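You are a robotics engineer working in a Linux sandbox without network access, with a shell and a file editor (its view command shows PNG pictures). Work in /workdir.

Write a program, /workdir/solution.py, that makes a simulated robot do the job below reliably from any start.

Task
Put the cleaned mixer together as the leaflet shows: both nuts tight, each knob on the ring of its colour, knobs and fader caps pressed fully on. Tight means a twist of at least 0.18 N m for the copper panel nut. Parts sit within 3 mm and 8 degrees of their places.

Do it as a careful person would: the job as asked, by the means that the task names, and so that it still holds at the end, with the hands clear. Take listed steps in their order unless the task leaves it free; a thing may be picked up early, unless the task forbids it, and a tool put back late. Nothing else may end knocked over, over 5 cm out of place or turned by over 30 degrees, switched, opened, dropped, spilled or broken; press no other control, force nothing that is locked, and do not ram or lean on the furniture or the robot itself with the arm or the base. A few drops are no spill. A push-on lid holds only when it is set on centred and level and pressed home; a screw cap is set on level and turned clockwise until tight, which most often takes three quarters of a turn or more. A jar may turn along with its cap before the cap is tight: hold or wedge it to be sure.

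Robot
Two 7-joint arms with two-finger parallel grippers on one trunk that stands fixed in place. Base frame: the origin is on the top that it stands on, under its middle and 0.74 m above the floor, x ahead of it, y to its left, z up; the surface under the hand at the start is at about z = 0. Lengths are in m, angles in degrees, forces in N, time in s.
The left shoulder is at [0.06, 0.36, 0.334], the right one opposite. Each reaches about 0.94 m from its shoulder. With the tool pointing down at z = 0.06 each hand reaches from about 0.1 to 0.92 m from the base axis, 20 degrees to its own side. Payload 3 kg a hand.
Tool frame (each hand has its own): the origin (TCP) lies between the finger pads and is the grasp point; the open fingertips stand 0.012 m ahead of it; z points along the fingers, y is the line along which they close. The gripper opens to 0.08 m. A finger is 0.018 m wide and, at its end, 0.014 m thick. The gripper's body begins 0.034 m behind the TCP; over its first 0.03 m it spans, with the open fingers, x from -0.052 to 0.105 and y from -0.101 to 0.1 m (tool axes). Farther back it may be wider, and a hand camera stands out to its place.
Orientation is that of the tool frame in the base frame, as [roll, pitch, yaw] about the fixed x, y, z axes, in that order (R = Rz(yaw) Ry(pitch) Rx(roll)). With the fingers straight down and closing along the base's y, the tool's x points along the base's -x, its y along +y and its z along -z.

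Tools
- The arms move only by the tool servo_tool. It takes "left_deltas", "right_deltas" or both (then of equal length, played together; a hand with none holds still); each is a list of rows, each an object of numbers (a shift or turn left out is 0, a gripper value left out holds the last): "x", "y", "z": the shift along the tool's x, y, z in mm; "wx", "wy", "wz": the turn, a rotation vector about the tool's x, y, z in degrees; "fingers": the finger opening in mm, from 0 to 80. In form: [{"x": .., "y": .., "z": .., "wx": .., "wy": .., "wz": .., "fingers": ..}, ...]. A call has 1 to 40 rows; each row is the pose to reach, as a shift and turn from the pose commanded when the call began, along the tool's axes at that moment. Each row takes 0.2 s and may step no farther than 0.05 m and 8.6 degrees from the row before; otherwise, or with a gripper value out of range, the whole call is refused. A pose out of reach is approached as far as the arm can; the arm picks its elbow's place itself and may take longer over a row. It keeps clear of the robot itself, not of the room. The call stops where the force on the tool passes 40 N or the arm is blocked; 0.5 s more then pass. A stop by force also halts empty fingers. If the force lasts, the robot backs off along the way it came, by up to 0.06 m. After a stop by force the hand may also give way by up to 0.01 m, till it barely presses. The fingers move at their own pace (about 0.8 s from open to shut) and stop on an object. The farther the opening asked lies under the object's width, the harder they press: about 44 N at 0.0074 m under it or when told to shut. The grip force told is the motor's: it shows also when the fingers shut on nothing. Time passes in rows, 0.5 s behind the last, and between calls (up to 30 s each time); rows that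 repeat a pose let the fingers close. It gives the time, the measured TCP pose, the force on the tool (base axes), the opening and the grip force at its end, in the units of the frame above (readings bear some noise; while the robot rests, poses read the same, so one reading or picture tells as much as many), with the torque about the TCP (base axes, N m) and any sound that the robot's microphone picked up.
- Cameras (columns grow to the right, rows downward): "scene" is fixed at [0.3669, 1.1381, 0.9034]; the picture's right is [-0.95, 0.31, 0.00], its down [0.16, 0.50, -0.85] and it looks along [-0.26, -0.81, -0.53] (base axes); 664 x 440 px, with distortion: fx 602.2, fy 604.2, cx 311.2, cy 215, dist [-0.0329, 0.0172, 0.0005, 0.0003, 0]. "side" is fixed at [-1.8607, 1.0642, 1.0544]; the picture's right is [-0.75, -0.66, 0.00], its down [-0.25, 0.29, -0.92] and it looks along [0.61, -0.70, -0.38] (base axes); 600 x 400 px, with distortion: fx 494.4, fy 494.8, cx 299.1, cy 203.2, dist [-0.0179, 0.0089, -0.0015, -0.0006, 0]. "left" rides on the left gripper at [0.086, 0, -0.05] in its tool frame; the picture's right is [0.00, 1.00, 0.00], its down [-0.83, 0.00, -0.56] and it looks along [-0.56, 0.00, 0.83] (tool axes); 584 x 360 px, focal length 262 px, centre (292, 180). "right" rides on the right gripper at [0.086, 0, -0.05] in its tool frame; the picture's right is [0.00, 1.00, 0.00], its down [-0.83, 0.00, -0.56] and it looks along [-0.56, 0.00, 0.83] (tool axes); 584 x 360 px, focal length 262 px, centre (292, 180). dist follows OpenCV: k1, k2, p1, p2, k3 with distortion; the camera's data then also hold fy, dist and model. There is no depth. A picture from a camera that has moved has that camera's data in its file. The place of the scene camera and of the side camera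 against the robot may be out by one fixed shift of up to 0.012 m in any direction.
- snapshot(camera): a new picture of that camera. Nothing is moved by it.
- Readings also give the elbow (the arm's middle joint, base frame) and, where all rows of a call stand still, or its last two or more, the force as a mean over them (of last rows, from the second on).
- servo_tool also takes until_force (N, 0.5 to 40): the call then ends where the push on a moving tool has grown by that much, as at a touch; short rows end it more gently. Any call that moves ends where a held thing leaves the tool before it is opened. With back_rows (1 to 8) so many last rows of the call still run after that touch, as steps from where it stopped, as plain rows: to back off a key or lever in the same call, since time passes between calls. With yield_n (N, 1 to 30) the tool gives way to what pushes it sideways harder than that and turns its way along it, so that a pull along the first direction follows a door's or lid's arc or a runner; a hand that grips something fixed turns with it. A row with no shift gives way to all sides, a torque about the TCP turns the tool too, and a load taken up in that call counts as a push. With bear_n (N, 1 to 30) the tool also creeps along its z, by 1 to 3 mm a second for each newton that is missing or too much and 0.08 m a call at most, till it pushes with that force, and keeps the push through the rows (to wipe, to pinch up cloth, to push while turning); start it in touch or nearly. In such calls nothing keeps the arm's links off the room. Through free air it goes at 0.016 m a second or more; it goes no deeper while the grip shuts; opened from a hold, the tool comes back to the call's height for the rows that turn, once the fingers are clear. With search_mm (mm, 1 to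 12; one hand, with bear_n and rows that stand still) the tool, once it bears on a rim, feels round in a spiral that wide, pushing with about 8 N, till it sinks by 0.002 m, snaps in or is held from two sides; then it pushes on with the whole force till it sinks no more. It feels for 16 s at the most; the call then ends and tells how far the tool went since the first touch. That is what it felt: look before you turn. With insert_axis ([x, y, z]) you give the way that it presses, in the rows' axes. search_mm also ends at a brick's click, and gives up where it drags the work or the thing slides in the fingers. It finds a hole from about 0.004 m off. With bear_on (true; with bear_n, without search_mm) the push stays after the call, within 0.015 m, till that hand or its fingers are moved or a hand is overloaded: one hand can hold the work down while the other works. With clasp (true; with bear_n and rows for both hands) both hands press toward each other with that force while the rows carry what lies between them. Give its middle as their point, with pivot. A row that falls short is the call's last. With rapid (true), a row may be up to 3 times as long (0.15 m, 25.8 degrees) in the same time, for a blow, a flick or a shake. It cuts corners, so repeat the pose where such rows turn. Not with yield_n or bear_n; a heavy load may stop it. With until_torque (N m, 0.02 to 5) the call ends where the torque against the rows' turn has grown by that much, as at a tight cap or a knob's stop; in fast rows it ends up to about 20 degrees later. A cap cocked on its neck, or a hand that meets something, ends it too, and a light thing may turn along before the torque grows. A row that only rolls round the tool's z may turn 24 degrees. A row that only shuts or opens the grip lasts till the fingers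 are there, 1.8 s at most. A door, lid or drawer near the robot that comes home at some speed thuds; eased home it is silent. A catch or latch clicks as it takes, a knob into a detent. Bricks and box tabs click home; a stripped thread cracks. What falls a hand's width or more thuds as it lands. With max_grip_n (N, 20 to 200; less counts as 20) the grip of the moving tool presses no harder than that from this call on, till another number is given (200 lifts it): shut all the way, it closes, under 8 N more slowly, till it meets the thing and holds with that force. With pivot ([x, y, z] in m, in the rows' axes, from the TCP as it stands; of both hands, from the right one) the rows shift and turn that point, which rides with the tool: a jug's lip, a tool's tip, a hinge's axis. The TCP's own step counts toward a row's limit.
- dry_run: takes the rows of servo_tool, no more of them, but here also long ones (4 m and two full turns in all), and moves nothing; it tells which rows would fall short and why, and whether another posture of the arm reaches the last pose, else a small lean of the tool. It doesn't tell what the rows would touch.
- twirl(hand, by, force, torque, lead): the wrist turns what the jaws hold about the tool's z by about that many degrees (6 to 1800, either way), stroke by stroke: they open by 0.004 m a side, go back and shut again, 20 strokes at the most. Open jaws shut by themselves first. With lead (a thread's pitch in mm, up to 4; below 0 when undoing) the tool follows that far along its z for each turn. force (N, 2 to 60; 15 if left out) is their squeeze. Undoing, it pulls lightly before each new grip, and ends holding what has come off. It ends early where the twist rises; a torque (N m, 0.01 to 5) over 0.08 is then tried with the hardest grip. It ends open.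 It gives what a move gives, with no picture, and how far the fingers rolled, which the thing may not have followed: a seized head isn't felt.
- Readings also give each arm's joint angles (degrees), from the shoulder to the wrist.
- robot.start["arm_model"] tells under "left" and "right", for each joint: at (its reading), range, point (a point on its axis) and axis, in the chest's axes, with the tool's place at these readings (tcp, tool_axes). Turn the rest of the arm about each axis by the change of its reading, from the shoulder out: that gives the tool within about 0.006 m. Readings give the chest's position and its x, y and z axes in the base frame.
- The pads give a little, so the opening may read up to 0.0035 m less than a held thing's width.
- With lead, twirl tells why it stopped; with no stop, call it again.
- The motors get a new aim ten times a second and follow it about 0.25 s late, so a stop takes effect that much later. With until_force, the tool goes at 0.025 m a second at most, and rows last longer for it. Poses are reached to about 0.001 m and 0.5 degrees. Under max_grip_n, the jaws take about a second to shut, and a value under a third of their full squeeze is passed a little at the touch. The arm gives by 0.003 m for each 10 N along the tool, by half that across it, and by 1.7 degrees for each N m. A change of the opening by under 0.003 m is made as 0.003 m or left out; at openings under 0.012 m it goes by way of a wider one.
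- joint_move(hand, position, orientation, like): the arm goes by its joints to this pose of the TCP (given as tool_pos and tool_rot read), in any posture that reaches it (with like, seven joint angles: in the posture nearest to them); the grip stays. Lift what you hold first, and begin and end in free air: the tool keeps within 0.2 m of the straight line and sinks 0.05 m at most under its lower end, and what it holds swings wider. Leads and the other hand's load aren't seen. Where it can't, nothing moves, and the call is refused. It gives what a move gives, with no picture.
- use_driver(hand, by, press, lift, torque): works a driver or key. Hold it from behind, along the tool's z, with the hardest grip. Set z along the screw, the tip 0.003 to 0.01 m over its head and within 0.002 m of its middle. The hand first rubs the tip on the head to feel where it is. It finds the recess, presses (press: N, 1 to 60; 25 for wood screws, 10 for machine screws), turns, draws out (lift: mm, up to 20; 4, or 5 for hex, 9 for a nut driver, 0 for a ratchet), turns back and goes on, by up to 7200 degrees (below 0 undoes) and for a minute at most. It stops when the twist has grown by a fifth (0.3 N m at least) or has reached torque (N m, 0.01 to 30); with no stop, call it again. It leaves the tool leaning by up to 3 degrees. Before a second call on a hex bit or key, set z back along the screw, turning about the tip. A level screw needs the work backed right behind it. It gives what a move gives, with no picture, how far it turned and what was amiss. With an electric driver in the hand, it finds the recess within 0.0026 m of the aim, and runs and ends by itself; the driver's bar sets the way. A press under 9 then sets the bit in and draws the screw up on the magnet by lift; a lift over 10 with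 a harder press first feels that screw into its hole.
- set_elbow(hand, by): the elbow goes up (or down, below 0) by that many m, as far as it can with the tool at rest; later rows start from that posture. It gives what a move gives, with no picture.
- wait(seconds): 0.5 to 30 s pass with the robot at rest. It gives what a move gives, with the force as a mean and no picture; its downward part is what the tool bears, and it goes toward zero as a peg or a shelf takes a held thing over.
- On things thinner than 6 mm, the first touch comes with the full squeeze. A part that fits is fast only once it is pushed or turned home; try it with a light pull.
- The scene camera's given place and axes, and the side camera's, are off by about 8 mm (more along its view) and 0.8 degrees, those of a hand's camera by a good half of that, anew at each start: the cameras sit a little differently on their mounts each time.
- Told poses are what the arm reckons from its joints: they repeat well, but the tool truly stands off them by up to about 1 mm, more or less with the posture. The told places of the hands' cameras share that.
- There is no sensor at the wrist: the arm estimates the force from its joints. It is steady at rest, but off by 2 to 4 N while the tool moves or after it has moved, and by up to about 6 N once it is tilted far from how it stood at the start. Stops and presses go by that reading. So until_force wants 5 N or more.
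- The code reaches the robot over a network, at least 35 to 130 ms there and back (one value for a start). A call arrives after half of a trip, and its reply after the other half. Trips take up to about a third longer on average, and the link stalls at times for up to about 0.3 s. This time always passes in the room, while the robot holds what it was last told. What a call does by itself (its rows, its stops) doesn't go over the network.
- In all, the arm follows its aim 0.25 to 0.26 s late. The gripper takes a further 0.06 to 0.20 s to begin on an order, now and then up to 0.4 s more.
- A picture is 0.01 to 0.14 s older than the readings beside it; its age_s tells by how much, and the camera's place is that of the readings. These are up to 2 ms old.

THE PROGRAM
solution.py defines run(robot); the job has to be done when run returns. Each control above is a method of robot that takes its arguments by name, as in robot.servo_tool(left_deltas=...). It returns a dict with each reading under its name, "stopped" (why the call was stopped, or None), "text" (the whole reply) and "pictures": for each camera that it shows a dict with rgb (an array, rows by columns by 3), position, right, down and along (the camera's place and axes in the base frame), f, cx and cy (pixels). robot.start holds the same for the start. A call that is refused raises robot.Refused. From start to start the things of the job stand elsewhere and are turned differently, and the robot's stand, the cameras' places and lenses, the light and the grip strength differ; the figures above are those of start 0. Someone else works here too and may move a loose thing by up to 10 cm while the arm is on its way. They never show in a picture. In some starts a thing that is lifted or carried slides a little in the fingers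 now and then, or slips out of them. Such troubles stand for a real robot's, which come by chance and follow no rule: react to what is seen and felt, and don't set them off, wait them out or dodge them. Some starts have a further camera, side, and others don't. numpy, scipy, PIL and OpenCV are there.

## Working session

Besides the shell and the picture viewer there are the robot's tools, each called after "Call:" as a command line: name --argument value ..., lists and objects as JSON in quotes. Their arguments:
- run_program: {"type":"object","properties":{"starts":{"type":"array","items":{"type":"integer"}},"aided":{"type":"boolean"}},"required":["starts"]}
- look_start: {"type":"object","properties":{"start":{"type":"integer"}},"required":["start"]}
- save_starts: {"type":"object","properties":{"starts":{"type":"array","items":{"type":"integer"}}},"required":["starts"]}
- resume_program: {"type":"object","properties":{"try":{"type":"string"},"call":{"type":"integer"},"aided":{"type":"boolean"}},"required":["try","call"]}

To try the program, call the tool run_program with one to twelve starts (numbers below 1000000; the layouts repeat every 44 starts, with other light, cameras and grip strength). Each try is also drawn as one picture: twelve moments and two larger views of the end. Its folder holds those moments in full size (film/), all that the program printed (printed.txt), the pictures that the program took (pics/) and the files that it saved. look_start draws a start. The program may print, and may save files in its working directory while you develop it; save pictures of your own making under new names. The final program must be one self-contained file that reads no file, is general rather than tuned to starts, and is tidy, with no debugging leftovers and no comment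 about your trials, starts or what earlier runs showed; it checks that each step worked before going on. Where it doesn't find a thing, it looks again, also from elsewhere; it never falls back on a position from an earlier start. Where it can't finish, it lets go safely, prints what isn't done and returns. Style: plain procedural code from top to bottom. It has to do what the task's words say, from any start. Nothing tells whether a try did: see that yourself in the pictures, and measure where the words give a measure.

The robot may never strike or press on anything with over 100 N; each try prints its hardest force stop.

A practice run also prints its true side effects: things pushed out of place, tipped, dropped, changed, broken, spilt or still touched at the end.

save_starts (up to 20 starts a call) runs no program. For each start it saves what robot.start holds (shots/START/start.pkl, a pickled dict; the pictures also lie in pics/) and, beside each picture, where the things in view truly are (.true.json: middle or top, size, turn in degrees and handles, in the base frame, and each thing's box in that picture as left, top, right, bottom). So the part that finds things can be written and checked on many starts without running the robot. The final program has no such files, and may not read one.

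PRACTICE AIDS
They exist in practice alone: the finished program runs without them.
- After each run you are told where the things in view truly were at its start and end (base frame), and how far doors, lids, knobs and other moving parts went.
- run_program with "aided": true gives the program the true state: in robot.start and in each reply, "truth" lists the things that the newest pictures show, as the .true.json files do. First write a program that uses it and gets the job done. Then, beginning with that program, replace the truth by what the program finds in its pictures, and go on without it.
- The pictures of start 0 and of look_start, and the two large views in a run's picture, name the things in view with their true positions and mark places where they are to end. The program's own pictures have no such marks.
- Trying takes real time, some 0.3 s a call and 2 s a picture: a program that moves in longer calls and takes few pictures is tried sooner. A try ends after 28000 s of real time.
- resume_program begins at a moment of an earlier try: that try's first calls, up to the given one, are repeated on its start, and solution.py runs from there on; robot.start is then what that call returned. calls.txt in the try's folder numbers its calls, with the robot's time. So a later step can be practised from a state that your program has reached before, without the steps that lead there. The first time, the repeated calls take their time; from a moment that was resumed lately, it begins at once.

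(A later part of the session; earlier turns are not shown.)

```bash
cd /workdir && ls && wc -l src/*.py solution.py && cat dev/build.sh && cat dev/notes.sh && ls runs | tail -5
```

```text
dev
old
pics
runs
shots
solution.py
src
src_old1
start0
summ.py
    82 src/10_geo.py
   120 src/20_motion.py
   188 src/30_vision.py
   140 src/40_models.py
   100 src/45_scene.py
   223 src/50_parts.py
   116 src/60_travel.py
   207 src/70_find.py
   189 src/80_handle.py
   157 src/85_large.py
   205 src/90_small.py
    84 src/99_run.py
  1907 solution.py
  3718 total
#!/bin/bash
# build.sh main.py [checkpoint.pkl] : development build
cd /workdir; cat src/*.py dev/dbg.py > solution.py
if [ -n "$2" ]; then python3 -c "
import sys,zlib,base64,pickle
b=open('$2','rb').read(); print('STATE =',repr(base64.b64encode(zlib.compress(b)).decode())); print('call',pickle.loads(b)['calls'],file=sys.stderr)" >> solution.py; else echo "STATE = None" >> solution.py; fi
cat "$1" >> solution.py; python3 -c "import ast;ast.parse(open('solution.py').read())"
#!/bin/bash
# notes.sh run [from-call] [to-call] [width]: condensed notes
python3 - "$@" <<'PY'
import sys,re
a=sys.argv; lo=int(a[2]) if len(a)>2 else 0; hi=int(a[3]) if len(a)>3 else 10**9; W=int(a[4]) if len(a)>4 else 170
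n=0; c=0; last=None
for l in open('/workdir/runs/'+a[1]+'/notes.txt'):
    m=re.match(r'\[ *([\d.]+) #(\d+)\]',l)
    if m: c=int(m[2])
    if not lo<=c<=hi: continue
    if 'dry run fails' in l: n+=1; continue
    if n: print('   (%d dry runs failed)'%n); n=0
    l=re.sub(r"np.float64|servo |stopped: |\(\w+ hand\)|, 'insert_axis': \[.*?\]|'","",l.rstrip())
    l=re.sub(r' +',' ',l)
    body=l.split(']',1)[-1]
    if body!=last: print(l[:W])
    last=body
PY
015_start3
015_start4
015_start9
016_start3
017_start9
```

```bash
cd /workdir && cat src/10_geo.py src/20_motion.py src/30_vision.py
```

```text
import cv2
import numpy as np
from scipy.optimize import least_squares
from scipy.spatial.transform import Rotation

MM = 0.001
HANDS = ('left', 'right')
OTHER = {'left': 'right', 'right': 'left'}
SIDE = {'left': 1, 'right': -1}
UP = np.array([0.0, 0.0, 1.0])


# ------------------------------------------------------------------ poses

def pose(xyz=(0, 0, 0), rot=None):
    T = np.eye(4)
    T[:3, 3] = xyz
    if rot is not None:
        T[:3, :3] = rot
    return T


def turn(axes, degrees):
    return Rotation.from_euler(axes, degrees, degrees=True).as_matrix()


def spin(vector):
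    return Rotation.from_rotvec(vector).as_matrix()


def nudge(six):
    return pose(six[:3], spin(six[3:6]))


def six_of(T):
    return np.r_[T[:3, 3], Rotation.from_matrix(T[:3, :3]).as_rotvec()]


def inv(T):
    return pose(-T[:3, :3].T @ T[:3, 3], T[:3, :3].T)


def apply(T, points):
    return np.asarray(points) @ T[:3, :3].T + T[:3, 3]


def raised(T, height):
    return pose((0, 0, height)) @ T


def norm(v):
    return np.linalg.norm(v, axis=-1)


def unit(v):
    return np.asarray(v) / np.maximum(norm(v), 1e-12)[..., None]


def wrap(degrees, period=360):
    return (degrees + period / 2) % period - period / 2


def yaw_of(T):
    return np.degrees(np.arctan2(T[1, 0], T[0, 0]))


def tilt_of(T):
    return np.degrees(np.arccos(np.clip(T[2, 2], -1, 1)))


def gap(A, B):
    """Distance and angle (degrees) between two poses."""
    d = six_of(inv(A) @ B)
    return norm(d[:3]), np.degrees(norm(d[3:]))


def swing(a, b):
    """Rotation vector of the shortest turn from direction a to direction b."""
    axis = np.cross(a, b)
    return unit(axis) * np.arctan2(norm(axis), np.dot(a, b))


# ------------------------------------------------------------------ arms

DOWN = np.diag([-1.0, 1.0, -1.0])
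NOW = {}        # newest readings
HEARD = []      # sounds so far


def tool(hand):
    return pose(NOW[hand + '_tool_pos'], turn('xyz', NOW[hand + '_tool_rot']))


def opening(hand):
    return NOW[hand + '_gripper_width']


def downward(xyz, yaw, pitch=0):
    """Tool pose with the fingers down; a positive pitch raises the camera's side."""
    return pose(xyz, turn('z', yaw) @ turn('y', pitch) @ DOWN)


def from_shoulder(hand, xyz):
    return np.array([xyz[0] - 0.06, xyz[1] - 0.36 * SIDE[hand]])


def bearing(hand, xyz):
    x, y = from_shoulder(hand, xyz)
    return np.degrees(np.arctan2(y, x))


def lean_and_roll(T):
    lean = swing(-UP, T[:3, 2])
    return lean, yaw_of(spin(-lean) @ T[:3, :3] @ DOWN)


def wrist_at(hand, T):
    """About where the last joint stands with the tool at T."""
    return wrap(SIDE[hand] * (lean_and_roll(T)[1] - bearing(hand, T[:3, 3])) + 45) - 45


def path(hand, start, goals, step):
    """Poses from the start through the goals, rolling the way that the wrist's range allows."""
    poses = []
    for goal in goals:
        (lean0, roll0), (lean1, _) = lean_and_roll(start), lean_and_roll(goal)
        roll = SIDE[hand] * (wrist_at(hand, goal) - wrist_at(hand, start))
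        roll += bearing(hand, goal[:3, 3]) - bearing(hand, start[:3, 3])
        shift = goal[:3, 3] - start[:3, 3]
        angle = np.hypot(roll, np.degrees(norm(lean1 - lean0)))
        count = int(np.ceil(max(norm(shift) / step, angle / min(7.5, 400 * step), 1) - 0.02))
        for s in np.arange(1, count + 1) / count:
            rot = spin(lean0 + s * (lean1 - lean0)) @ turn('z', roll0 + s * roll) @ DOWN
            poses.append(pose(start[:3, 3] + s * shift, rot))
        start = goal
    return poses


def rows_for(hand, poses, **extra):
    rows, vector = [], np.zeros(3)
    for T in poses:
        d = six_of(inv(tool(hand)) @ T)
        vector = min((d[3:], d[3:] - 2 * np.pi * unit(d[3:])), key=lambda v: norm(v - vector))
        rows.append(dict(zip(('x', 'y', 'z', 'wx', 'wy', 'wz'), np.r_[d[:3] / MM, np.degrees(vector)].tolist()), **extra))
    return rows


def servo(robot, rows, **options):
    reply = robot.servo_tool(**{hand + '_deltas': r for hand, r in rows.items()}, **options)
    NOW.update(reply)
    HEARD.extend(line for line in reply['text'].splitlines() if line.startswith('heard'))
    trace(rows, options, reply)
    return reply


def move(robot, goals, step=0.04, fingers=None, **options):
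    """Takes each hand through its goals; returns why it stopped short, or None."""
    paths = {hand: path(hand, tool(hand), g if isinstance(g, list) else [g], step) for hand, g in goals.items()}
    length = max(len(p) for p in paths.values()) + 1
    paths = {hand: p + p[-1:] * (length - len(p)) for hand, p in paths.items()}
    extra = {} if fingers is None else {'fingers': float(fingers / MM)}
    chunk = int(np.ceil(length / np.ceil(length / (22 if step > 0.01 else 40))))
    for first in range(0, length, chunk):
        parts = {hand: p[first:first + chunk] for hand, p in paths.items()}
        reply = servo(robot, {hand: rows_for(hand, p, **extra) for hand, p in parts.items()}, **options)
        if reply['stopped']:
            return reply['stopped']
        if 'out of reach' in reply['text'] and any(np.greater(gap(tool(hand), p[-1]), (2 * MM, 1.5)).any()
                                                   for hand, p in parts.items()):
            return 'out of reach'
    return None


def settle(robot, hand, T):
    """Moves to T, and makes up for what is left over."""
    stop = move(robot, {hand: T}, 0.02)
    if not stop and np.greater(gap(tool(hand), T), (0.35 * MM, 0.25)).any():
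        stop = move(robot, {hand: T})
    return stop


def grip(robot, hand, width, **options):
    servo(robot, {hand: [{'fingers': float(width / MM)}] * 2}, **options)


def rise(robot, hand, height):
    return move(robot, {hand: raised(tool(hand), height)}, 0.02)


def lower(robot, hand, T, step, beyond=0.0):
    """Lowers the tool to T, and beyond, till it touches something; gives how high above T it ended."""
    for _ in range(3):
        before = tool(hand)[2, 3]
        stop = move(robot, {hand: raised(T, -beyond)}, step, until_force=7)
        height = tool(hand)[2, 3] - T[2, 3]
        if not stop or height < 2.5 * MM or before - tool(hand)[2, 3] < 1.5 * MM:
            break
    return height


def holding(hand):
    return opening(hand) > 4 * MM and NOW[hand + '_gripper_force'] > 8
# ------------------------------------------------------------------ cameras

CAMERA = pose((0.086, 0, -0.05), np.array([[0, 1, 0], [-0.8264, 0, -0.5631], [-0.5631, 0, 0.8264]]).T)
MOUNT = {}      # per hand: where its camera really sits against its told pose
LIGHT = np.array([1, 1, 1]) / 3
GREEN = np.array([-1.0, 1, 0])
BLUE = np.array([-1.0, 0, 1])


def viewpoint(target, distance, yaw, pitch):
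    """Tool pose from which the hand's camera looks at the target."""
    T = downward((0, 0, 0), yaw, pitch)
    return pose(np.asarray(target) - apply(T @ CAMERA, (0, 0, distance))) @ T


def develop(raw):
    """The picture smoothed, and once more on a scale of light on which blur shifts no edge."""
    raw = np.asarray(raw, np.float32)
    return {'rgb': cv2.GaussianBlur(raw, (0, 0), 0.6), 'light': cv2.GaussianBlur((raw / 140) ** 1.5 * 140, (0, 0), 0.6)}


def look(robot, hand):
    pic = robot.snapshot(camera=hand)['pictures'][hand]
    axes = Rotation.from_matrix(np.array([pic['right'], pic['down'], pic['along']]).T).as_matrix()
    view = {'hand': hand, 'told': pose(pic['position'], axes), 'f': pic['f'], 'tool': tool(hand),
            'centre': np.array([pic['cx'], pic['cy']]) - 0.5, 'opening': opening(hand), **develop(pic['rgb'])}
    record(view, pic)
    return view


def eye(view):
    return view['told'] @ MOUNT[view['hand']]


def project(view, points, camera=None):
    q = apply(inv(eye(view) if camera is None else camera), points)
    return q[..., :2] / np.maximum(q[..., 2:], 1e-3) * view['f'] + view['centre']


def on_level(view, pixels, z):
    """Where the rays through the pixels meet the level z."""
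    E, uv = eye(view), (np.asarray(pixels) - view['centre']) / view['f']
    rays = np.concatenate([uv, np.ones(uv.shape[:-1] + (1,))], -1) @ E[:3, :3].T
    return E[:3, 3] + rays * (z - E[2, 3]) / np.minimum(rays[..., 2:], -0.05)


def sample(image, pixels):
    uv = np.asarray(pixels, np.float32)
    grid = uv if uv.ndim == 3 else uv.reshape(1, -1, 2)
    out = cv2.remap(image, grid[..., 0], grid[..., 1], cv2.INTER_LINEAR, borderMode=cv2.BORDER_REPLICATE)
    return out.reshape(uv.shape[:-1] + image.shape[2:])


def in_frame(view, pixels, margin=3):
    return ((pixels > margin) & (pixels < np.array(view['rgb'].shape[1::-1]) - 1 - margin)).all(-1)


def box(x, y, z):
    """A box from its three ranges in mm."""
    return np.array([x, y, z], float).T * MM


def screened(origin, points, boxes):
    """Which of the points cannot be seen from the origin for the boxes."""
    hidden = np.zeros(len(points), bool)
    rays = points - origin
    rays = np.where(np.abs(rays) < 1e-9, 1e-9, rays)
    for low, high in boxes:
        a, b = (low - origin) / rays, (high - origin) / rays
        enter, leave = np.minimum(a, b).max(1), np.maximum(a, b).min(1)
        hidden |= (enter < leave) & (leave > 0) & (enter < 1 - 0.5 * MM / norm(rays))
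    return hidden


def finger_boxes(width, margin=0.0):
    w = width / MM / 2
    return [box((-x - margin, x + margin), sorted((s * (w + y0 - margin), s * (w + y1 + margin))), (z0, z1 + margin))
            for s in (-1, 1) for x, y0, y1, z0, z1 in ((9, 0, 14, -10, 12), (10.5, 3, 21, -22, -10), (11, 3, 27, -40, -22))]


def visible(view, points):
    T = inv(view['tool'])
    behind = screened(apply(T, eye(view)[:3, 3]), apply(T, points), finger_boxes(view['opening'], 1.5))
    return in_frame(view, project(view, points)) & ~behind


# ------------------------------------------------------------------ fitting outlines to pictures
# An outline has one row per edge point: place (3), outward normal (3), the colour weights that are
# higher inside than outside (3), and how far a wall hangs below it (negative: skip it if the wall shows).

def rectangle(x, y, z, colour, wall=0.0, step=5):
    rows = []
    for k, normal in enumerate((-1, 1)):
        for t in np.linspace(y[0] + 2, y[1] - 2, max(2, int((y[1] - y[0]) / step))):
            rows.append([x[k], t, z, normal, 0, 0])
        for t in np.linspace(x[0] + 2, x[1] - 2, max(2, int((x[1] - x[0]) / step))):
            rows.append([t, y[k], z, 0, normal, 0])
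    return np.array([np.r_[np.multiply(r[:3], MM), r[3:], colour, wall * MM] for r in rows])


def circle(x, y, z, radius, colour, count, wall=0.0):
    """With a negative radius the normals point inwards."""
    angles = np.arange(count) * 2 * np.pi / count
    return np.array([np.r_[np.array([x + radius * c, y + radius * s, z]) * MM, c, s, 0, colour, wall * MM]
                     for c, s in zip(np.cos(angles), np.sin(angles))])


def strongest_edge(profiles, offsets, reach):
    """Per profile, the offset (pixels) and height of its steepest fall."""
    fall = profiles[:, :-4] - profiles[:, 4:]
    offsets = offsets[2:-2]
    k = np.argmax((fall * (1 - 0.4 * (offsets / reach) ** 2))[:, 1:-1], 1) + 1
    a, b, c = (fall[np.arange(len(k)), k + i] for i in (-1, 0, 1))
    return offsets[k] + 0.5 * np.clip(0.5 * (a - c) / np.minimum(a - 2 * b + c, -1e-6), -1, 1), b


def find_edges(view, model, T, reach):
    """Looks across the model's edges; gives their points, the pixels found, the normals there, and which were found."""
    edges, origin = model['edges'], apply(inv(T), eye(view)[:3, 3])
    points, normals = edges[:, :3].copy(), edges[:, 3:6]
    wall = np.where(((origin - points) * normals).sum(1) > 0, edges[:, 9], 0)
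    points[:, 2] -= wall
    keep = (wall >= 0) & ~screened(origin, points + normals * 0.6 * MM, model['boxes']) & visible(view, apply(T, points))
    points, normals, colours = points[keep], normals[keep], edges[keep, 6:9]
    if not keep.any():
        return points, np.zeros((0, 2)), np.zeros((0, 2)), np.zeros(0, bool)
    at = project(view, apply(T, points))
    along = unit(project(view, apply(T, points + np.cross(normals, UP) * 0.1 * MM)) - at)
    across = along[:, ::-1] * (1, -1)
    across *= np.sign(((project(view, apply(T, points + normals * 0.1 * MM)) - at) * across).sum(1))[:, None]
    offsets = np.arange(-reach - 1.5, reach + 1.6, 0.5)
    profiles = (sample(view['light'], at[:, None] + across[:, None] * offsets[:, None]) * colours[:, None]).sum(2)
    offset, height = strongest_edge(profiles, offsets, reach)
    return points, at + across * offset[:, None], across, height > 5


def misses(view, hits, T, camera=None):
    points, pixels, across, _ = hits
    return ((project(view, apply(T, points), camera) - pixels) * across).sum(1)


def fit(views, model, T, slack, reaches=(8, 5, 3, 2), finder=find_edges):
    """Moves pose T, held back by the slack (mm and degrees, own axes), until the model's edges lie on
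    those in the views. Gives the pose and the share of the visible edge points that agree."""
    prior, stiffness = inv(T), 0.5 / np.r_[np.multiply(slack[:3], MM), np.radians(slack[3:])]
    for reach in reaches:
        hits = [finder(view, model, T, reach) for view in views]
        found = np.concatenate([h[3] for h in hits])
        if found.sum() < 8:
            return T, 0.0
        for _ in range(3):
            r, *moved = [np.concatenate([misses(view, h, T @ nudge(d)) for view, h in zip(views, hits)])
                         for d in np.vstack([np.zeros(6), np.eye(6) * 1e-6])]
            J = (np.array(moved) - r).T / 1e-6
            weight = found / (1 + (r / max(0.4, reach / 3 - 0.3)) ** 2)
            H = J.T @ (J * weight[:, None]) + np.diag(stiffness ** 2)
            T = T @ nudge(-np.linalg.solve(H, J.T @ (weight * r) + stiffness ** 2 * six_of(prior @ T)))
    return T, np.mean(found & (np.abs(r) < 1.0))


def match(view, model, z, count=1):
    """Rough poses, with their scores, where the model's picture from above fits the level z."""
    cell = 2.5 * MM
    middle = on_level(view, view['centre'], z)
    xs, ys = (middle[i] + np.arange(-150, 151) * cell for i in (0, 1))
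    ground = np.stack(np.broadcast_arrays(xs[None], ys[:, None], z), -1)
    pixels = project(view, ground)
    image = model['channels'](sample(cv2.GaussianBlur(view['rgb'], (0, 0), 1), pixels)).astype(np.float32)
    image[~in_frame(view, pixels)] = 0
    half = int(model['radius'] / cell)
    grid = np.stack(np.meshgrid(*[np.arange(-half, half + 1) * cell / MM] * 2), -1)
    best, best_yaw = np.full((301 - 2 * half,) * 2, -1.0), np.zeros((301 - 2 * half,) * 2)
    for yaw in range(-180, 180, 4):
        local = grid @ turn('z', yaw)[:2, :2]
        pattern = model['pattern'](local[..., 0], local[..., 1]).astype(np.float32)
        score = cv2.matchTemplate(image, pattern, cv2.TM_CCORR) / np.maximum(pattern, 0).sum()
        best_yaw[score > best] = yaw
        best = np.maximum(best, score)
    results = []
    for _ in range(count):
        row, col = np.unravel_index(np.argmax(best), best.shape)
        T = pose((xs[col + half], ys[row + half], z), turn('z', best_yaw[row, col]))
        results.append((T, best[row, col]))
        local = apply(inv(T), ground[half:-half, half:-half])
        best[(np.abs(local[..., :2]) < model['size']).all(-1)] = -1
    return results
```

Call:
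run_program --starts '[3,14,15,17,8,10,2,12]' --aided true

```text
start 3: the program ran to its end; ended at 995 s after 483 calls; force stops 0; side effects: none; picture: runs/018_start3/film.png
truly, at the start (base frame, m): channel card middle [0.42, -0.17, 0.031], turned -90.0 degrees; channel card middle [0.398, -0.258, 0.031], turned 85.0 degrees; channel card middle [0.364, -0.375, 0.031], turned 81.0 degrees; mixer panel middle [0.41, 0.26, 0.04], turned -90.0 degrees; copper panel nut middle [0.242, -0.01, 0.019], turned 162.0 degrees; copper panel nut middle [0.181, 0.219, 0.007], turned 116.0 degrees; blue knob middle [0.276, -0.154, 0.021], turned 179.0 degrees; white knob middle [0.24, 0.063, 0.021], turned -166.0 degrees; fader cap middle [0.212, -0.276, 0.02], turned -29.0 degrees; blue knob middle [0.259, -0.071, 0.021], turned -74.0 degrees; white knob middle [0.221, 0.303, 0.021], turned 118.0 degrees; fader cap middle [0.269, -0.302, 0.02], turned -166.0 degrees; blue knob middle [0.174, -0.109, 0.009], turned -97.0 degrees; white knob middle [0.178, -0.047, 0.009], turned -150.0 degrees; fader cap middle [0.195, -0.174, 0.007], turned 103.0 degrees; mixer leaflet middle [0.635, -0.034, 0.133], turned -89.0 degrees
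truly, at the end (base frame, m): channel card middle [0.415, 0.054, 0.049], turned -90.0 degrees; channel card middle [0.416, 0.0, 0.049], turned -90.0 degrees; channel card middle [0.416, -0.056, 0.049], turned -91.0 degrees; mixer panel middle [0.416, 0.0, 0.068], turned -90.0 degrees; copper panel nut middle [0.481, -0.092, 0.062], turned 133.0 degrees; copper panel nut middle [0.482, 0.09, 0.062], turned -3.0 degrees; blue knob middle [0.454, -0.001, 0.065], turned -113.0 degrees; white knob middle [0.419, -0.056, 0.065], turned -157.0 degrees; fader cap middle [0.376, 0.0, 0.064], turned 90.0 degrees; blue knob middle [0.454, -0.056, 0.065], turned -88.0 degrees; white knob middle [0.418, 0.054, 0.065], turned -19.0 degrees; fader cap middle [0.376, -0.055, 0.064], turned -90.0 degrees; blue knob middle [0.453, 0.054, 0.065], turned 12.0 degrees; white knob middle [0.419, 0.0, 0.065], turned -156.0 degrees; fader cap middle [0.375, 0.054, 0.064], turned -88.0 degrees; work shorts middle [0.228, -0.82, 0.003], its own corners (two of the hem, then the upper outer ends) [[-0.01, -0.503, 0.006], [-0.01, -1.137, 0.006], [0.47, -1.018, 0.007], [0.469, -0.625, 0.011]], the middle of its top edge [0.47, -0.82, 0.002], 100% lying open
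The mixer is put together.

start 14: the program ran to its end; ended at 1199 s after 629 calls; force stops 7, the hardest at 55 N; side effects: none; picture: runs/018_start14/film.png
truly, at the start (base frame, m): channel card middle [0.42, -0.17, 0.031], turned -90.0 degrees; channel card middle [0.37, -0.236, 0.031], turned -88.0 degrees; channel card middle [0.394, -0.37, 0.031], turned 39.0 degrees; mixer panel middle [0.41, 0.26, 0.04], turned -90.0 degrees; copper panel nut middle [0.215, 0.281, 0.019], turned -55.0 degrees; copper panel nut middle [0.189, 0.141, 0.007], turned -166.0 degrees; blue knob middle [0.169, -0.265, 0.009], turned 37.0 degrees; white knob middle [0.298, 0.163, 0.021], turned -23.0 degrees; fader cap middle [0.253, -0.359, 0.02], turned 126.0 degrees; blue knob middle [0.239, 0.168, 0.021], turned 13.0 degrees; white knob middle [0.186, -0.01, 0.009], turned 26.0 degrees; fader cap middle [0.18, -0.208, 0.008], turned -42.0 degrees; blue knob middle [0.251, 0.115, 0.021], turned -19.0 degrees; white knob middle [0.185, -0.06, 0.009], turned -35.0 degrees; fader cap middle [0.249, -0.147, 0.02], turned 163.0 degrees; mixer leaflet middle [0.639, -0.028, 0.133], turned -91.0 degrees
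truly, at the end (base frame, m): channel card middle [0.416, 0.053, 0.049], turned -91.0 degrees; channel card middle [0.415, -0.002, 0.049], turned -91.0 degrees; channel card middle [0.415, -0.057, 0.049], turned -91.0 degrees; mixer panel middle [0.415, -0.002, 0.068], turned -91.0 degrees; copper panel nut middle [0.481, -0.093, 0.062], turned -166.0 degrees; copper panel nut middle [0.483, 0.089, 0.062], turned -154.0 degrees; blue knob middle [0.454, 0.053, 0.065], turned -158.0 degrees; white knob middle [0.418, -0.002, 0.065], turned -36.0 degrees; fader cap middle [0.375, -0.001, 0.064], turned -90.0 degrees; blue knob middle [0.453, -0.002, 0.065], turned -22.0 degrees; white knob middle [0.419, 0.053, 0.065], turned -17.0 degrees; fader cap middle [0.376, 0.054, 0.064], turned -89.0 degrees; blue knob middle [0.453, -0.057, 0.065], turned -57.0 degrees; white knob middle [0.418, -0.057, 0.065], turned -55.0 degrees; fader cap middle [0.375, -0.056, 0.064], turned 90.0 degrees; work shorts middle [0.228, -0.82, 0.003], its own corners (two of the hem, then the upper outer ends) [[-0.01, -0.503, 0.006], [-0.01, -1.137, 0.006], [0.47, -1.018, 0.007], [0.469, -0.625, 0.011]], the middle of its top edge [0.47, -0.82, 0.002], 100% lying open
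The mixer is put together.

start 15: the program ran to its end; ended at 1569 s after 1156 calls; force stops 0; side effects: none; picture: runs/018_start15/film.png
truly, at the start (base frame, m): channel card middle [0.42, -0.27, 0.031], turned -90.0 degrees; channel card middle [0.465, -0.496, 0.031], turned 71.0 degrees; channel card middle [0.513, -0.404, 0.031], turned -99.0 degrees; mixer panel middle [0.41, 0.16, 0.04], turned -90.0 degrees; copper panel nut middle [0.19, 0.183, 0.012], turned 106.0 degrees; copper panel nut middle [0.185, -0.121, 0.007], turned -99.0 degrees; blue knob middle [0.289, -0.427, 0.021], turned 37.0 degrees; white knob middle [0.169, -0.161, 0.009], turned -155.0 degrees; fader cap middle [0.193, -0.275, 0.008], turned 165.0 degrees; blue knob middle [0.196, 0.131, 0.009], turned 35.0 degrees; white knob middle [0.294, 0.169, 0.021], turned 132.0 degrees; fader cap middle [0.227, -0.266, 0.02], turned -35.0 degrees; blue knob middle [0.201, -0.181, 0.009], turned 177.0 degrees; white knob middle [0.271, 0.064, 0.021], turned 87.0 degrees; fader cap middle [0.242, -0.352, 0.02], turned 145.0 degrees; mixer leaflet middle [0.646, -0.088, 0.133], turned -90.0 degrees
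truly, at the end (base frame, m): channel card middle [0.416, -0.043, 0.049], turned -90.0 degrees; channel card middle [0.417, -0.153, 0.049], turned -90.0 degrees; channel card middle [0.416, -0.098, 0.049], turned -90.0 degrees; mixer panel middle [0.416, -0.098, 0.068], turned -90.0 degrees; copper panel nut middle [0.482, -0.008, 0.062], turned -83.0 degrees; copper panel nut middle [0.482, -0.19, 0.062], turned 95.0 degrees; blue knob middle [0.454, -0.098, 0.065], turned 69.0 degrees; white knob middle [0.419, -0.043, 0.065], turned 147.0 degrees; fader cap middle [0.376, -0.043, 0.064], turned -90.0 degrees; blue knob middle [0.455, -0.153, 0.065], turned 33.0 degrees; white knob middle [0.419, -0.098, 0.065], turned 107.0 degrees; fader cap middle [0.377, -0.153, 0.064], turned -90.0 degrees; blue knob middle [0.454, -0.043, 0.065], turned 160.0 degrees; white knob middle [0.42, -0.153, 0.065], turned 62.0 degrees; fader cap middle [0.376, -0.098, 0.064], turned -91.0 degrees; work shorts middle [0.228, -0.92, 0.003], its own corners (two of the hem, then the upper outer ends) [[-0.01, -0.603, 0.006], [-0.009, -1.237, 0.006], [0.47, -1.118, 0.007], [0.469, -0.725, 0.011]], the middle of its top edge [0.47, -0.92, 0.002], 100% lying open
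The mixer is put together.

start 17: the program ran to its end; ended at 1064 s after 518 calls; force stops 0; side effects: none; picture: runs/018_start17/film.png
truly, at the start (base frame, m): channel card middle [0.42, -0.17, 0.031], turned -90.0 degrees; channel card middle [0.42, -0.245, 0.031], turned 90.0 degrees; channel card middle [0.37, -0.366, 0.031], turned -126.0 degrees; mixer panel middle [0.41, 0.26, 0.04], turned -90.0 degrees; copper panel nut middle [0.256, 0.32, 0.019], turned -33.0 degrees; copper panel nut middle [0.2, 0.111, 0.011], turned -56.0 degrees; blue knob middle [0.228, 0.068, 0.021], turned -9.0 degrees; white knob middle [0.237, -0.034, 0.021], turned 33.0 degrees; fader cap middle [0.261, -0.369, 0.02], turned -8.0 degrees; blue knob middle [0.196, -0.251, 0.008], turned 91.0 degrees; white knob middle [0.193, 0.225, 0.008], turned 95.0 degrees; fader cap middle [0.214, -0.169, 0.02], turned -130.0 degrees; blue knob middle [0.298, 0.323, 0.021], turned -14.0 degrees; white knob middle [0.173, -0.191, 0.009], turned -146.0 degrees; fader cap middle [0.174, -0.075, 0.008], turned -86.0 degrees; mixer leaflet middle [0.645, 0.014, 0.133], turned -90.0 degrees
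truly, at the end (base frame, m): channel card middle [0.417, 0.054, 0.049], turned -90.0 degrees; channel card middle [0.417, -0.001, 0.049], turned -90.0 degrees; channel card middle [0.416, -0.055, 0.049], turned -90.0 degrees; mixer panel middle [0.417, 0.0, 0.068], turned -90.0 degrees; copper panel nut middle [0.482, -0.091, 0.062], turned -55.0 degrees; copper panel nut middle [0.482, 0.091, 0.062], turned 46.0 degrees; blue knob middle [0.454, -0.055, 0.065], turned -15.0 degrees; white knob middle [0.419, -0.055, 0.065], turned 67.0 degrees; fader cap middle [0.377, 0.054, 0.064], turned 90.0 degrees; blue knob middle [0.455, 0.055, 0.065], turned -67.0 degrees; white knob middle [0.42, 0.054, 0.065], turned -67.0 degrees; fader cap middle [0.377, -0.001, 0.064], turned -90.0 degrees; blue knob middle [0.455, -0.001, 0.065], turned -109.0 degrees; white knob middle [0.42, -0.001, 0.065], turned -57.0 degrees; fader cap middle [0.376, -0.055, 0.064], turned -90.0 degrees; door lever middle [0.664, 0.762, 0.281], turned to -0.0 degrees (shut 0.0, open 40.0)
truly, parts that move: door lever turns from 0 (shut) to 40 (open) degrees: -0 at the start, -0 to -0 on the way, -0 at the end
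The mixer is put together.

start 8: the program ran to its end; ended at 732 s after 334 calls; force stops 0; side effects: none; picture: runs/018_start8/film.png
truly, at the start (base frame, m): channel card middle [0.458, -0.155, 0.031], turned 97.0 degrees; channel card middle [0.426, -0.234, 0.031], turned 76.0 degrees; channel card middle [0.423, -0.392, 0.031], turned -83.0 degrees; mixer panel middle [0.41, 0.26, 0.04], turned -90.0 degrees; copper panel nut middle [0.167, 0.245, 0.007], turned 63.0 degrees; copper panel nut middle [0.234, 0.071, 0.019], turned -24.0 degrees; blue knob middle [0.17, -0.026, 0.009], turned -19.0 degrees; white knob middle [0.303, 0.347, 0.021], turned -107.0 degrees; fader cap middle [0.193, -0.261, 0.008], turned 27.0 degrees; blue knob middle [0.261, -0.231, 0.021], turned -104.0 degrees; white knob middle [0.187, 0.031, 0.009], turned -107.0 degrees; fader cap middle [0.246, -0.154, 0.02], turned 165.0 degrees; blue knob middle [0.288, 0.253, 0.021], turned 27.0 degrees; white knob middle [0.24, -0.339, 0.021], turned 142.0 degrees; fader cap middle [0.293, -0.174, 0.02], turned -61.0 degrees; mixer leaflet middle [0.647, 0.03, 0.133], turned -89.0 degrees
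truly, at the end (base frame, m): channel card middle [0.417, 0.055, 0.049], turned -91.0 degrees; channel card middle [0.417, 0.0, 0.049], turned -91.0 degrees; channel card middle [0.416, -0.055, 0.049], turned -91.0 degrees; mixer panel middle [0.416, 0.0, 0.068], turned -91.0 degrees; copper panel nut middle [0.484, 0.09, 0.062], turned -18.0 degrees; copper panel nut middle [0.481, -0.092, 0.062], turned -75.0 degrees; blue knob middle [0.17, -0.026, 0.009], turned -19.0 degrees; white knob middle [0.303, 0.347, 0.021], turned -107.0 degrees; fader cap middle [0.193, -0.261, 0.008], turned 27.0 degrees; blue knob middle [0.455, -0.001, 0.065], turned -17.0 degrees; white knob middle [0.187, 0.031, 0.009], turned -107.0 degrees; fader cap middle [0.246, -0.154, 0.02], turned 165.0 degrees; blue knob middle [0.454, -0.055, 0.065], turned 12.0 degrees; white knob middle [0.24, -0.339, 0.021], turned 142.0 degrees; fader cap middle [0.293, -0.174, 0.02], turned -61.0 degrees; door lever middle [0.664, 0.761, 0.281], turned to -0.0 degrees (shut 0.0, open 40.0)
truly, parts that move: door lever turns from 0 (shut) to 40 (open) degrees: -0 at the start, -0 to -0 on the way, -0 at the end
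Not done: the blue knob at (38, 55) mm is not on; the white knob at (3, -55) mm is not on; the white knob at (3, 0) mm is not on; the white knob at (3, 55) mm is not on; the fader cap at (-40, -55) mm is not on; the fader cap at (-40, 0) mm is not on; the fader cap at (-40, 55) mm is not on

start 10: the program ran to its end; ended at 52 s after 36 calls; force stops 0; side effects: none; picture: runs/018_start10/film.png
truly, at the start (base frame, m): channel card middle [0.42, -0.27, 0.031], turned -90.0 degrees; channel card middle [0.42, -0.345, 0.031], turned 90.0 degrees; channel card middle [0.356, -0.493, 0.031], turned 142.0 degrees; mixer panel middle [0.41, 0.16, 0.04], turned -90.0 degrees; copper panel nut middle [0.172, 0.031, 0.007], turned -173.0 degrees; copper panel nut middle [0.169, 0.101, 0.007], turned 165.0 degrees; blue knob middle [0.168, -0.037, 0.009], turned -120.0 degrees; white knob middle [0.299, 0.08, 0.021], turned -164.0 degrees; fader cap middle [0.263, -0.466, 0.02], turned 58.0 degrees; blue knob middle [0.284, -0.332, 0.021], turned 176.0 degrees; white knob middle [0.282, -0.105, 0.021], turned -178.0 degrees; fader cap middle [0.201, -0.092, 0.014], turned 52.0 degrees; blue knob middle [0.212, 0.235, 0.021], turned -164.0 degrees; white knob middle [0.215, -0.262, 0.021], turned 41.0 degrees; fader cap middle [0.232, -0.374, 0.02], turned -144.0 degrees; mixer leaflet middle [0.649, -0.069, 0.133], turned -90.0 degrees
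truly, at the end (base frame, m): channel card middle [0.42, -0.27, 0.031], turned -90.0 degrees; channel card middle [0.42, -0.345, 0.031], turned 90.0 degrees; channel card middle [0.356, -0.493, 0.031], turned 142.0 degrees; mixer panel middle [0.41, 0.16, 0.04], turned -90.0 degrees; copper panel nut middle [0.172, 0.031, 0.007], turned -173.0 degrees; copper panel nut middle [0.169, 0.101, 0.007], turned 165.0 degrees; blue knob middle [0.168, -0.037, 0.009], turned -120.0 degrees; white knob middle [0.299, 0.08, 0.021], turned -164.0 degrees; fader cap middle [0.263, -0.466, 0.02], turned 58.0 degrees; blue knob middle [0.284, -0.332, 0.021], turned 176.0 degrees; white knob middle [0.282, -0.105, 0.021], turned -178.0 degrees; fader cap middle [0.201, -0.092, 0.014], turned 52.0 degrees; blue knob middle [0.212, 0.235, 0.021], turned -164.0 degrees; fader cap middle [0.232, -0.374, 0.02], turned -144.0 degrees; door lever middle [0.664, 0.661, 0.281], turned to -0.0 degrees (shut 0.0, open 40.0); work shorts middle [0.228, -0.92, 0.003], its own corners (two of the hem, then the upper outer ends) [[-0.01, -0.603, 0.006], [-0.01, -1.237, 0.006], [0.47, -1.118, 0.007], [0.469, -0.725, 0.011]], the middle of its top edge [0.47, -0.92, 0.002], 100% lying open
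truly, parts that move: door lever turns from 0 (shut) to 40 (open) degrees: -0 at the start, -0 to -0 on the way, -0 at the end
Not done: the case and the panel were not found, so nothing is fitted

start 2: the program ran to its end; ended at 893 s after 511 calls; force stops 0; side effects: none; picture: runs/018_start2/film.png
truly, at the start (base frame, m): channel card middle [0.42, -0.17, 0.031], turned -90.0 degrees; channel card middle [0.352, -0.249, 0.031], turned 89.0 degrees; channel card middle [0.402, -0.408, 0.03], turned -175.0 degrees; mixer panel middle [0.41, 0.26, 0.04], turned -90.0 degrees; copper panel nut middle [0.289, 0.346, 0.019], turned -126.0 degrees; copper panel nut middle [0.168, 0.165, 0.007], turned -6.0 degrees; blue knob middle [0.293, -0.391, 0.021], turned 22.0 degrees; white knob middle [0.298, 0.178, 0.021], turned -14.0 degrees; fader cap middle [0.252, -0.341, 0.02], turned -111.0 degrees; blue knob middle [0.219, 0.231, 0.021], turned -47.0 degrees; white knob middle [0.244, -0.206, 0.021], turned -147.0 degrees; fader cap middle [0.182, -0.33, 0.007], turned 103.0 degrees; blue knob middle [0.176, 0.075, 0.009], turned -163.0 degrees; white knob middle [0.197, 0.019, 0.009], turned -85.0 degrees; fader cap middle [0.193, -0.116, 0.011], turned 82.0 degrees; mixer leaflet middle [0.642, -0.051, 0.133], turned -88.0 degrees
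truly, at the end (base frame, m): channel card middle [0.417, 0.055, 0.049], turned -90.0 degrees; channel card middle [0.416, -0.001, 0.049], turned -90.0 degrees; channel card middle [0.416, -0.055, 0.049], turned -91.0 degrees; mixer panel middle [0.416, 0.0, 0.068], turned -91.0 degrees; copper panel nut middle [0.481, -0.092, 0.062], turned -170.0 degrees; copper panel nut middle [0.483, 0.09, 0.062], turned -13.0 degrees; blue knob middle [0.454, -0.001, 0.065], turned 112.0 degrees; white knob middle [0.419, -0.055, 0.065], turned -24.0 degrees; fader cap middle [0.376, -0.055, 0.064], turned 88.0 degrees; blue knob middle [0.455, 0.055, 0.065], turned -155.0 degrees; white knob middle [0.419, -0.001, 0.065], turned -58.0 degrees; blue knob middle [0.454, -0.056, 0.065], turned 164.0 degrees; white knob middle [0.42, 0.055, 0.065], turned -75.0 degrees; fader cap middle [0.376, 0.0, 0.064], turned 89.0 degrees; work shorts middle [0.228, -0.82, 0.003], its own corners (two of the hem, then the upper outer ends) [[-0.01, -0.503, 0.006], [-0.01, -1.137, 0.006], [0.47, -1.018, 0.007], [0.469, -0.625, 0.011]], the middle of its top edge [0.47, -0.82, 0.002], 100% lying open
Not done: the fader cap at (-40, 55) mm is not on

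start 12: the program ran to its end; ended at 1049 s after 505 calls; force stops 0; side effects: none; picture: runs/018_start12/film.png
truly, at the start (base frame, m): channel card middle [0.42, -0.17, 0.031], turned -90.0 degrees; channel card middle [0.42, -0.245, 0.031], turned 90.0 degrees; channel card middle [0.47, -0.391, 0.031], turned 146.0 degrees; mixer panel middle [0.41, 0.26, 0.04], turned -90.0 degrees; copper panel nut middle [0.215, 0.32, 0.019], turned -75.0 degrees; copper panel nut middle [0.224, 0.259, 0.019], turned -117.0 degrees; blue knob middle [0.17, -0.113, 0.009], turned 55.0 degrees; white knob middle [0.195, 0.071, 0.009], turned -36.0 degrees; fader cap middle [0.256, 0.013, 0.02], turned 41.0 degrees; blue knob middle [0.241, 0.102, 0.021], turned 43.0 degrees; white knob middle [0.172, -0.013, 0.009], turned 0.0 degrees; fader cap middle [0.224, -0.112, 0.02], turned -13.0 degrees; blue knob middle [0.238, -0.054, 0.021], turned -47.0 degrees; white knob middle [0.242, -0.204, 0.021], turned -113.0 degrees; fader cap middle [0.182, -0.233, 0.008], turned -90.0 degrees; mixer leaflet middle [0.639, -0.028, 0.133], turned -92.0 degrees
truly, at the end (base frame, m): channel card middle [0.416, 0.055, 0.049], turned -90.0 degrees; channel card middle [0.416, 0.0, 0.049], turned -91.0 degrees; channel card middle [0.415, -0.055, 0.049], turned -91.0 degrees; mixer panel middle [0.416, 0.0, 0.068], turned -91.0 degrees; copper panel nut middle [0.481, -0.092, 0.062], turned 111.0 degrees; copper panel nut middle [0.483, 0.09, 0.061], turned 149.0 degrees; blue knob middle [0.454, 0.054, 0.065], turned 164.0 degrees; white knob middle [0.418, -0.055, 0.065], turned -37.0 degrees; fader cap middle [0.375, -0.055, 0.064], turned 89.0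 degrees; blue knob middle [0.454, 0.0, 0.065], turned 13.0 degrees; white knob middle [0.419, 0.054, 0.065], turned -67.0 degrees; fader cap middle [0.376, 0.001, 0.064], turned 89.0 degrees; blue knob middle [0.453, -0.056, 0.065], turned -63.0 degrees; white knob middle [0.419, 0.0, 0.065], turned -84.0 degrees; fader cap middle [0.376, 0.055, 0.064], turned -90.0 degrees; work shorts middle [0.228, -0.82, 0.003], its own corners (two of the hem, then the upper outer ends) [[-0.01, -0.503, 0.006], [-0.01, -1.137, 0.006], [0.47, -1.018, 0.007], [0.469, -0.625, 0.011]], the middle of its top edge [0.47, -0.82, 0.002], 100% lying open
The mixer is put together.
```

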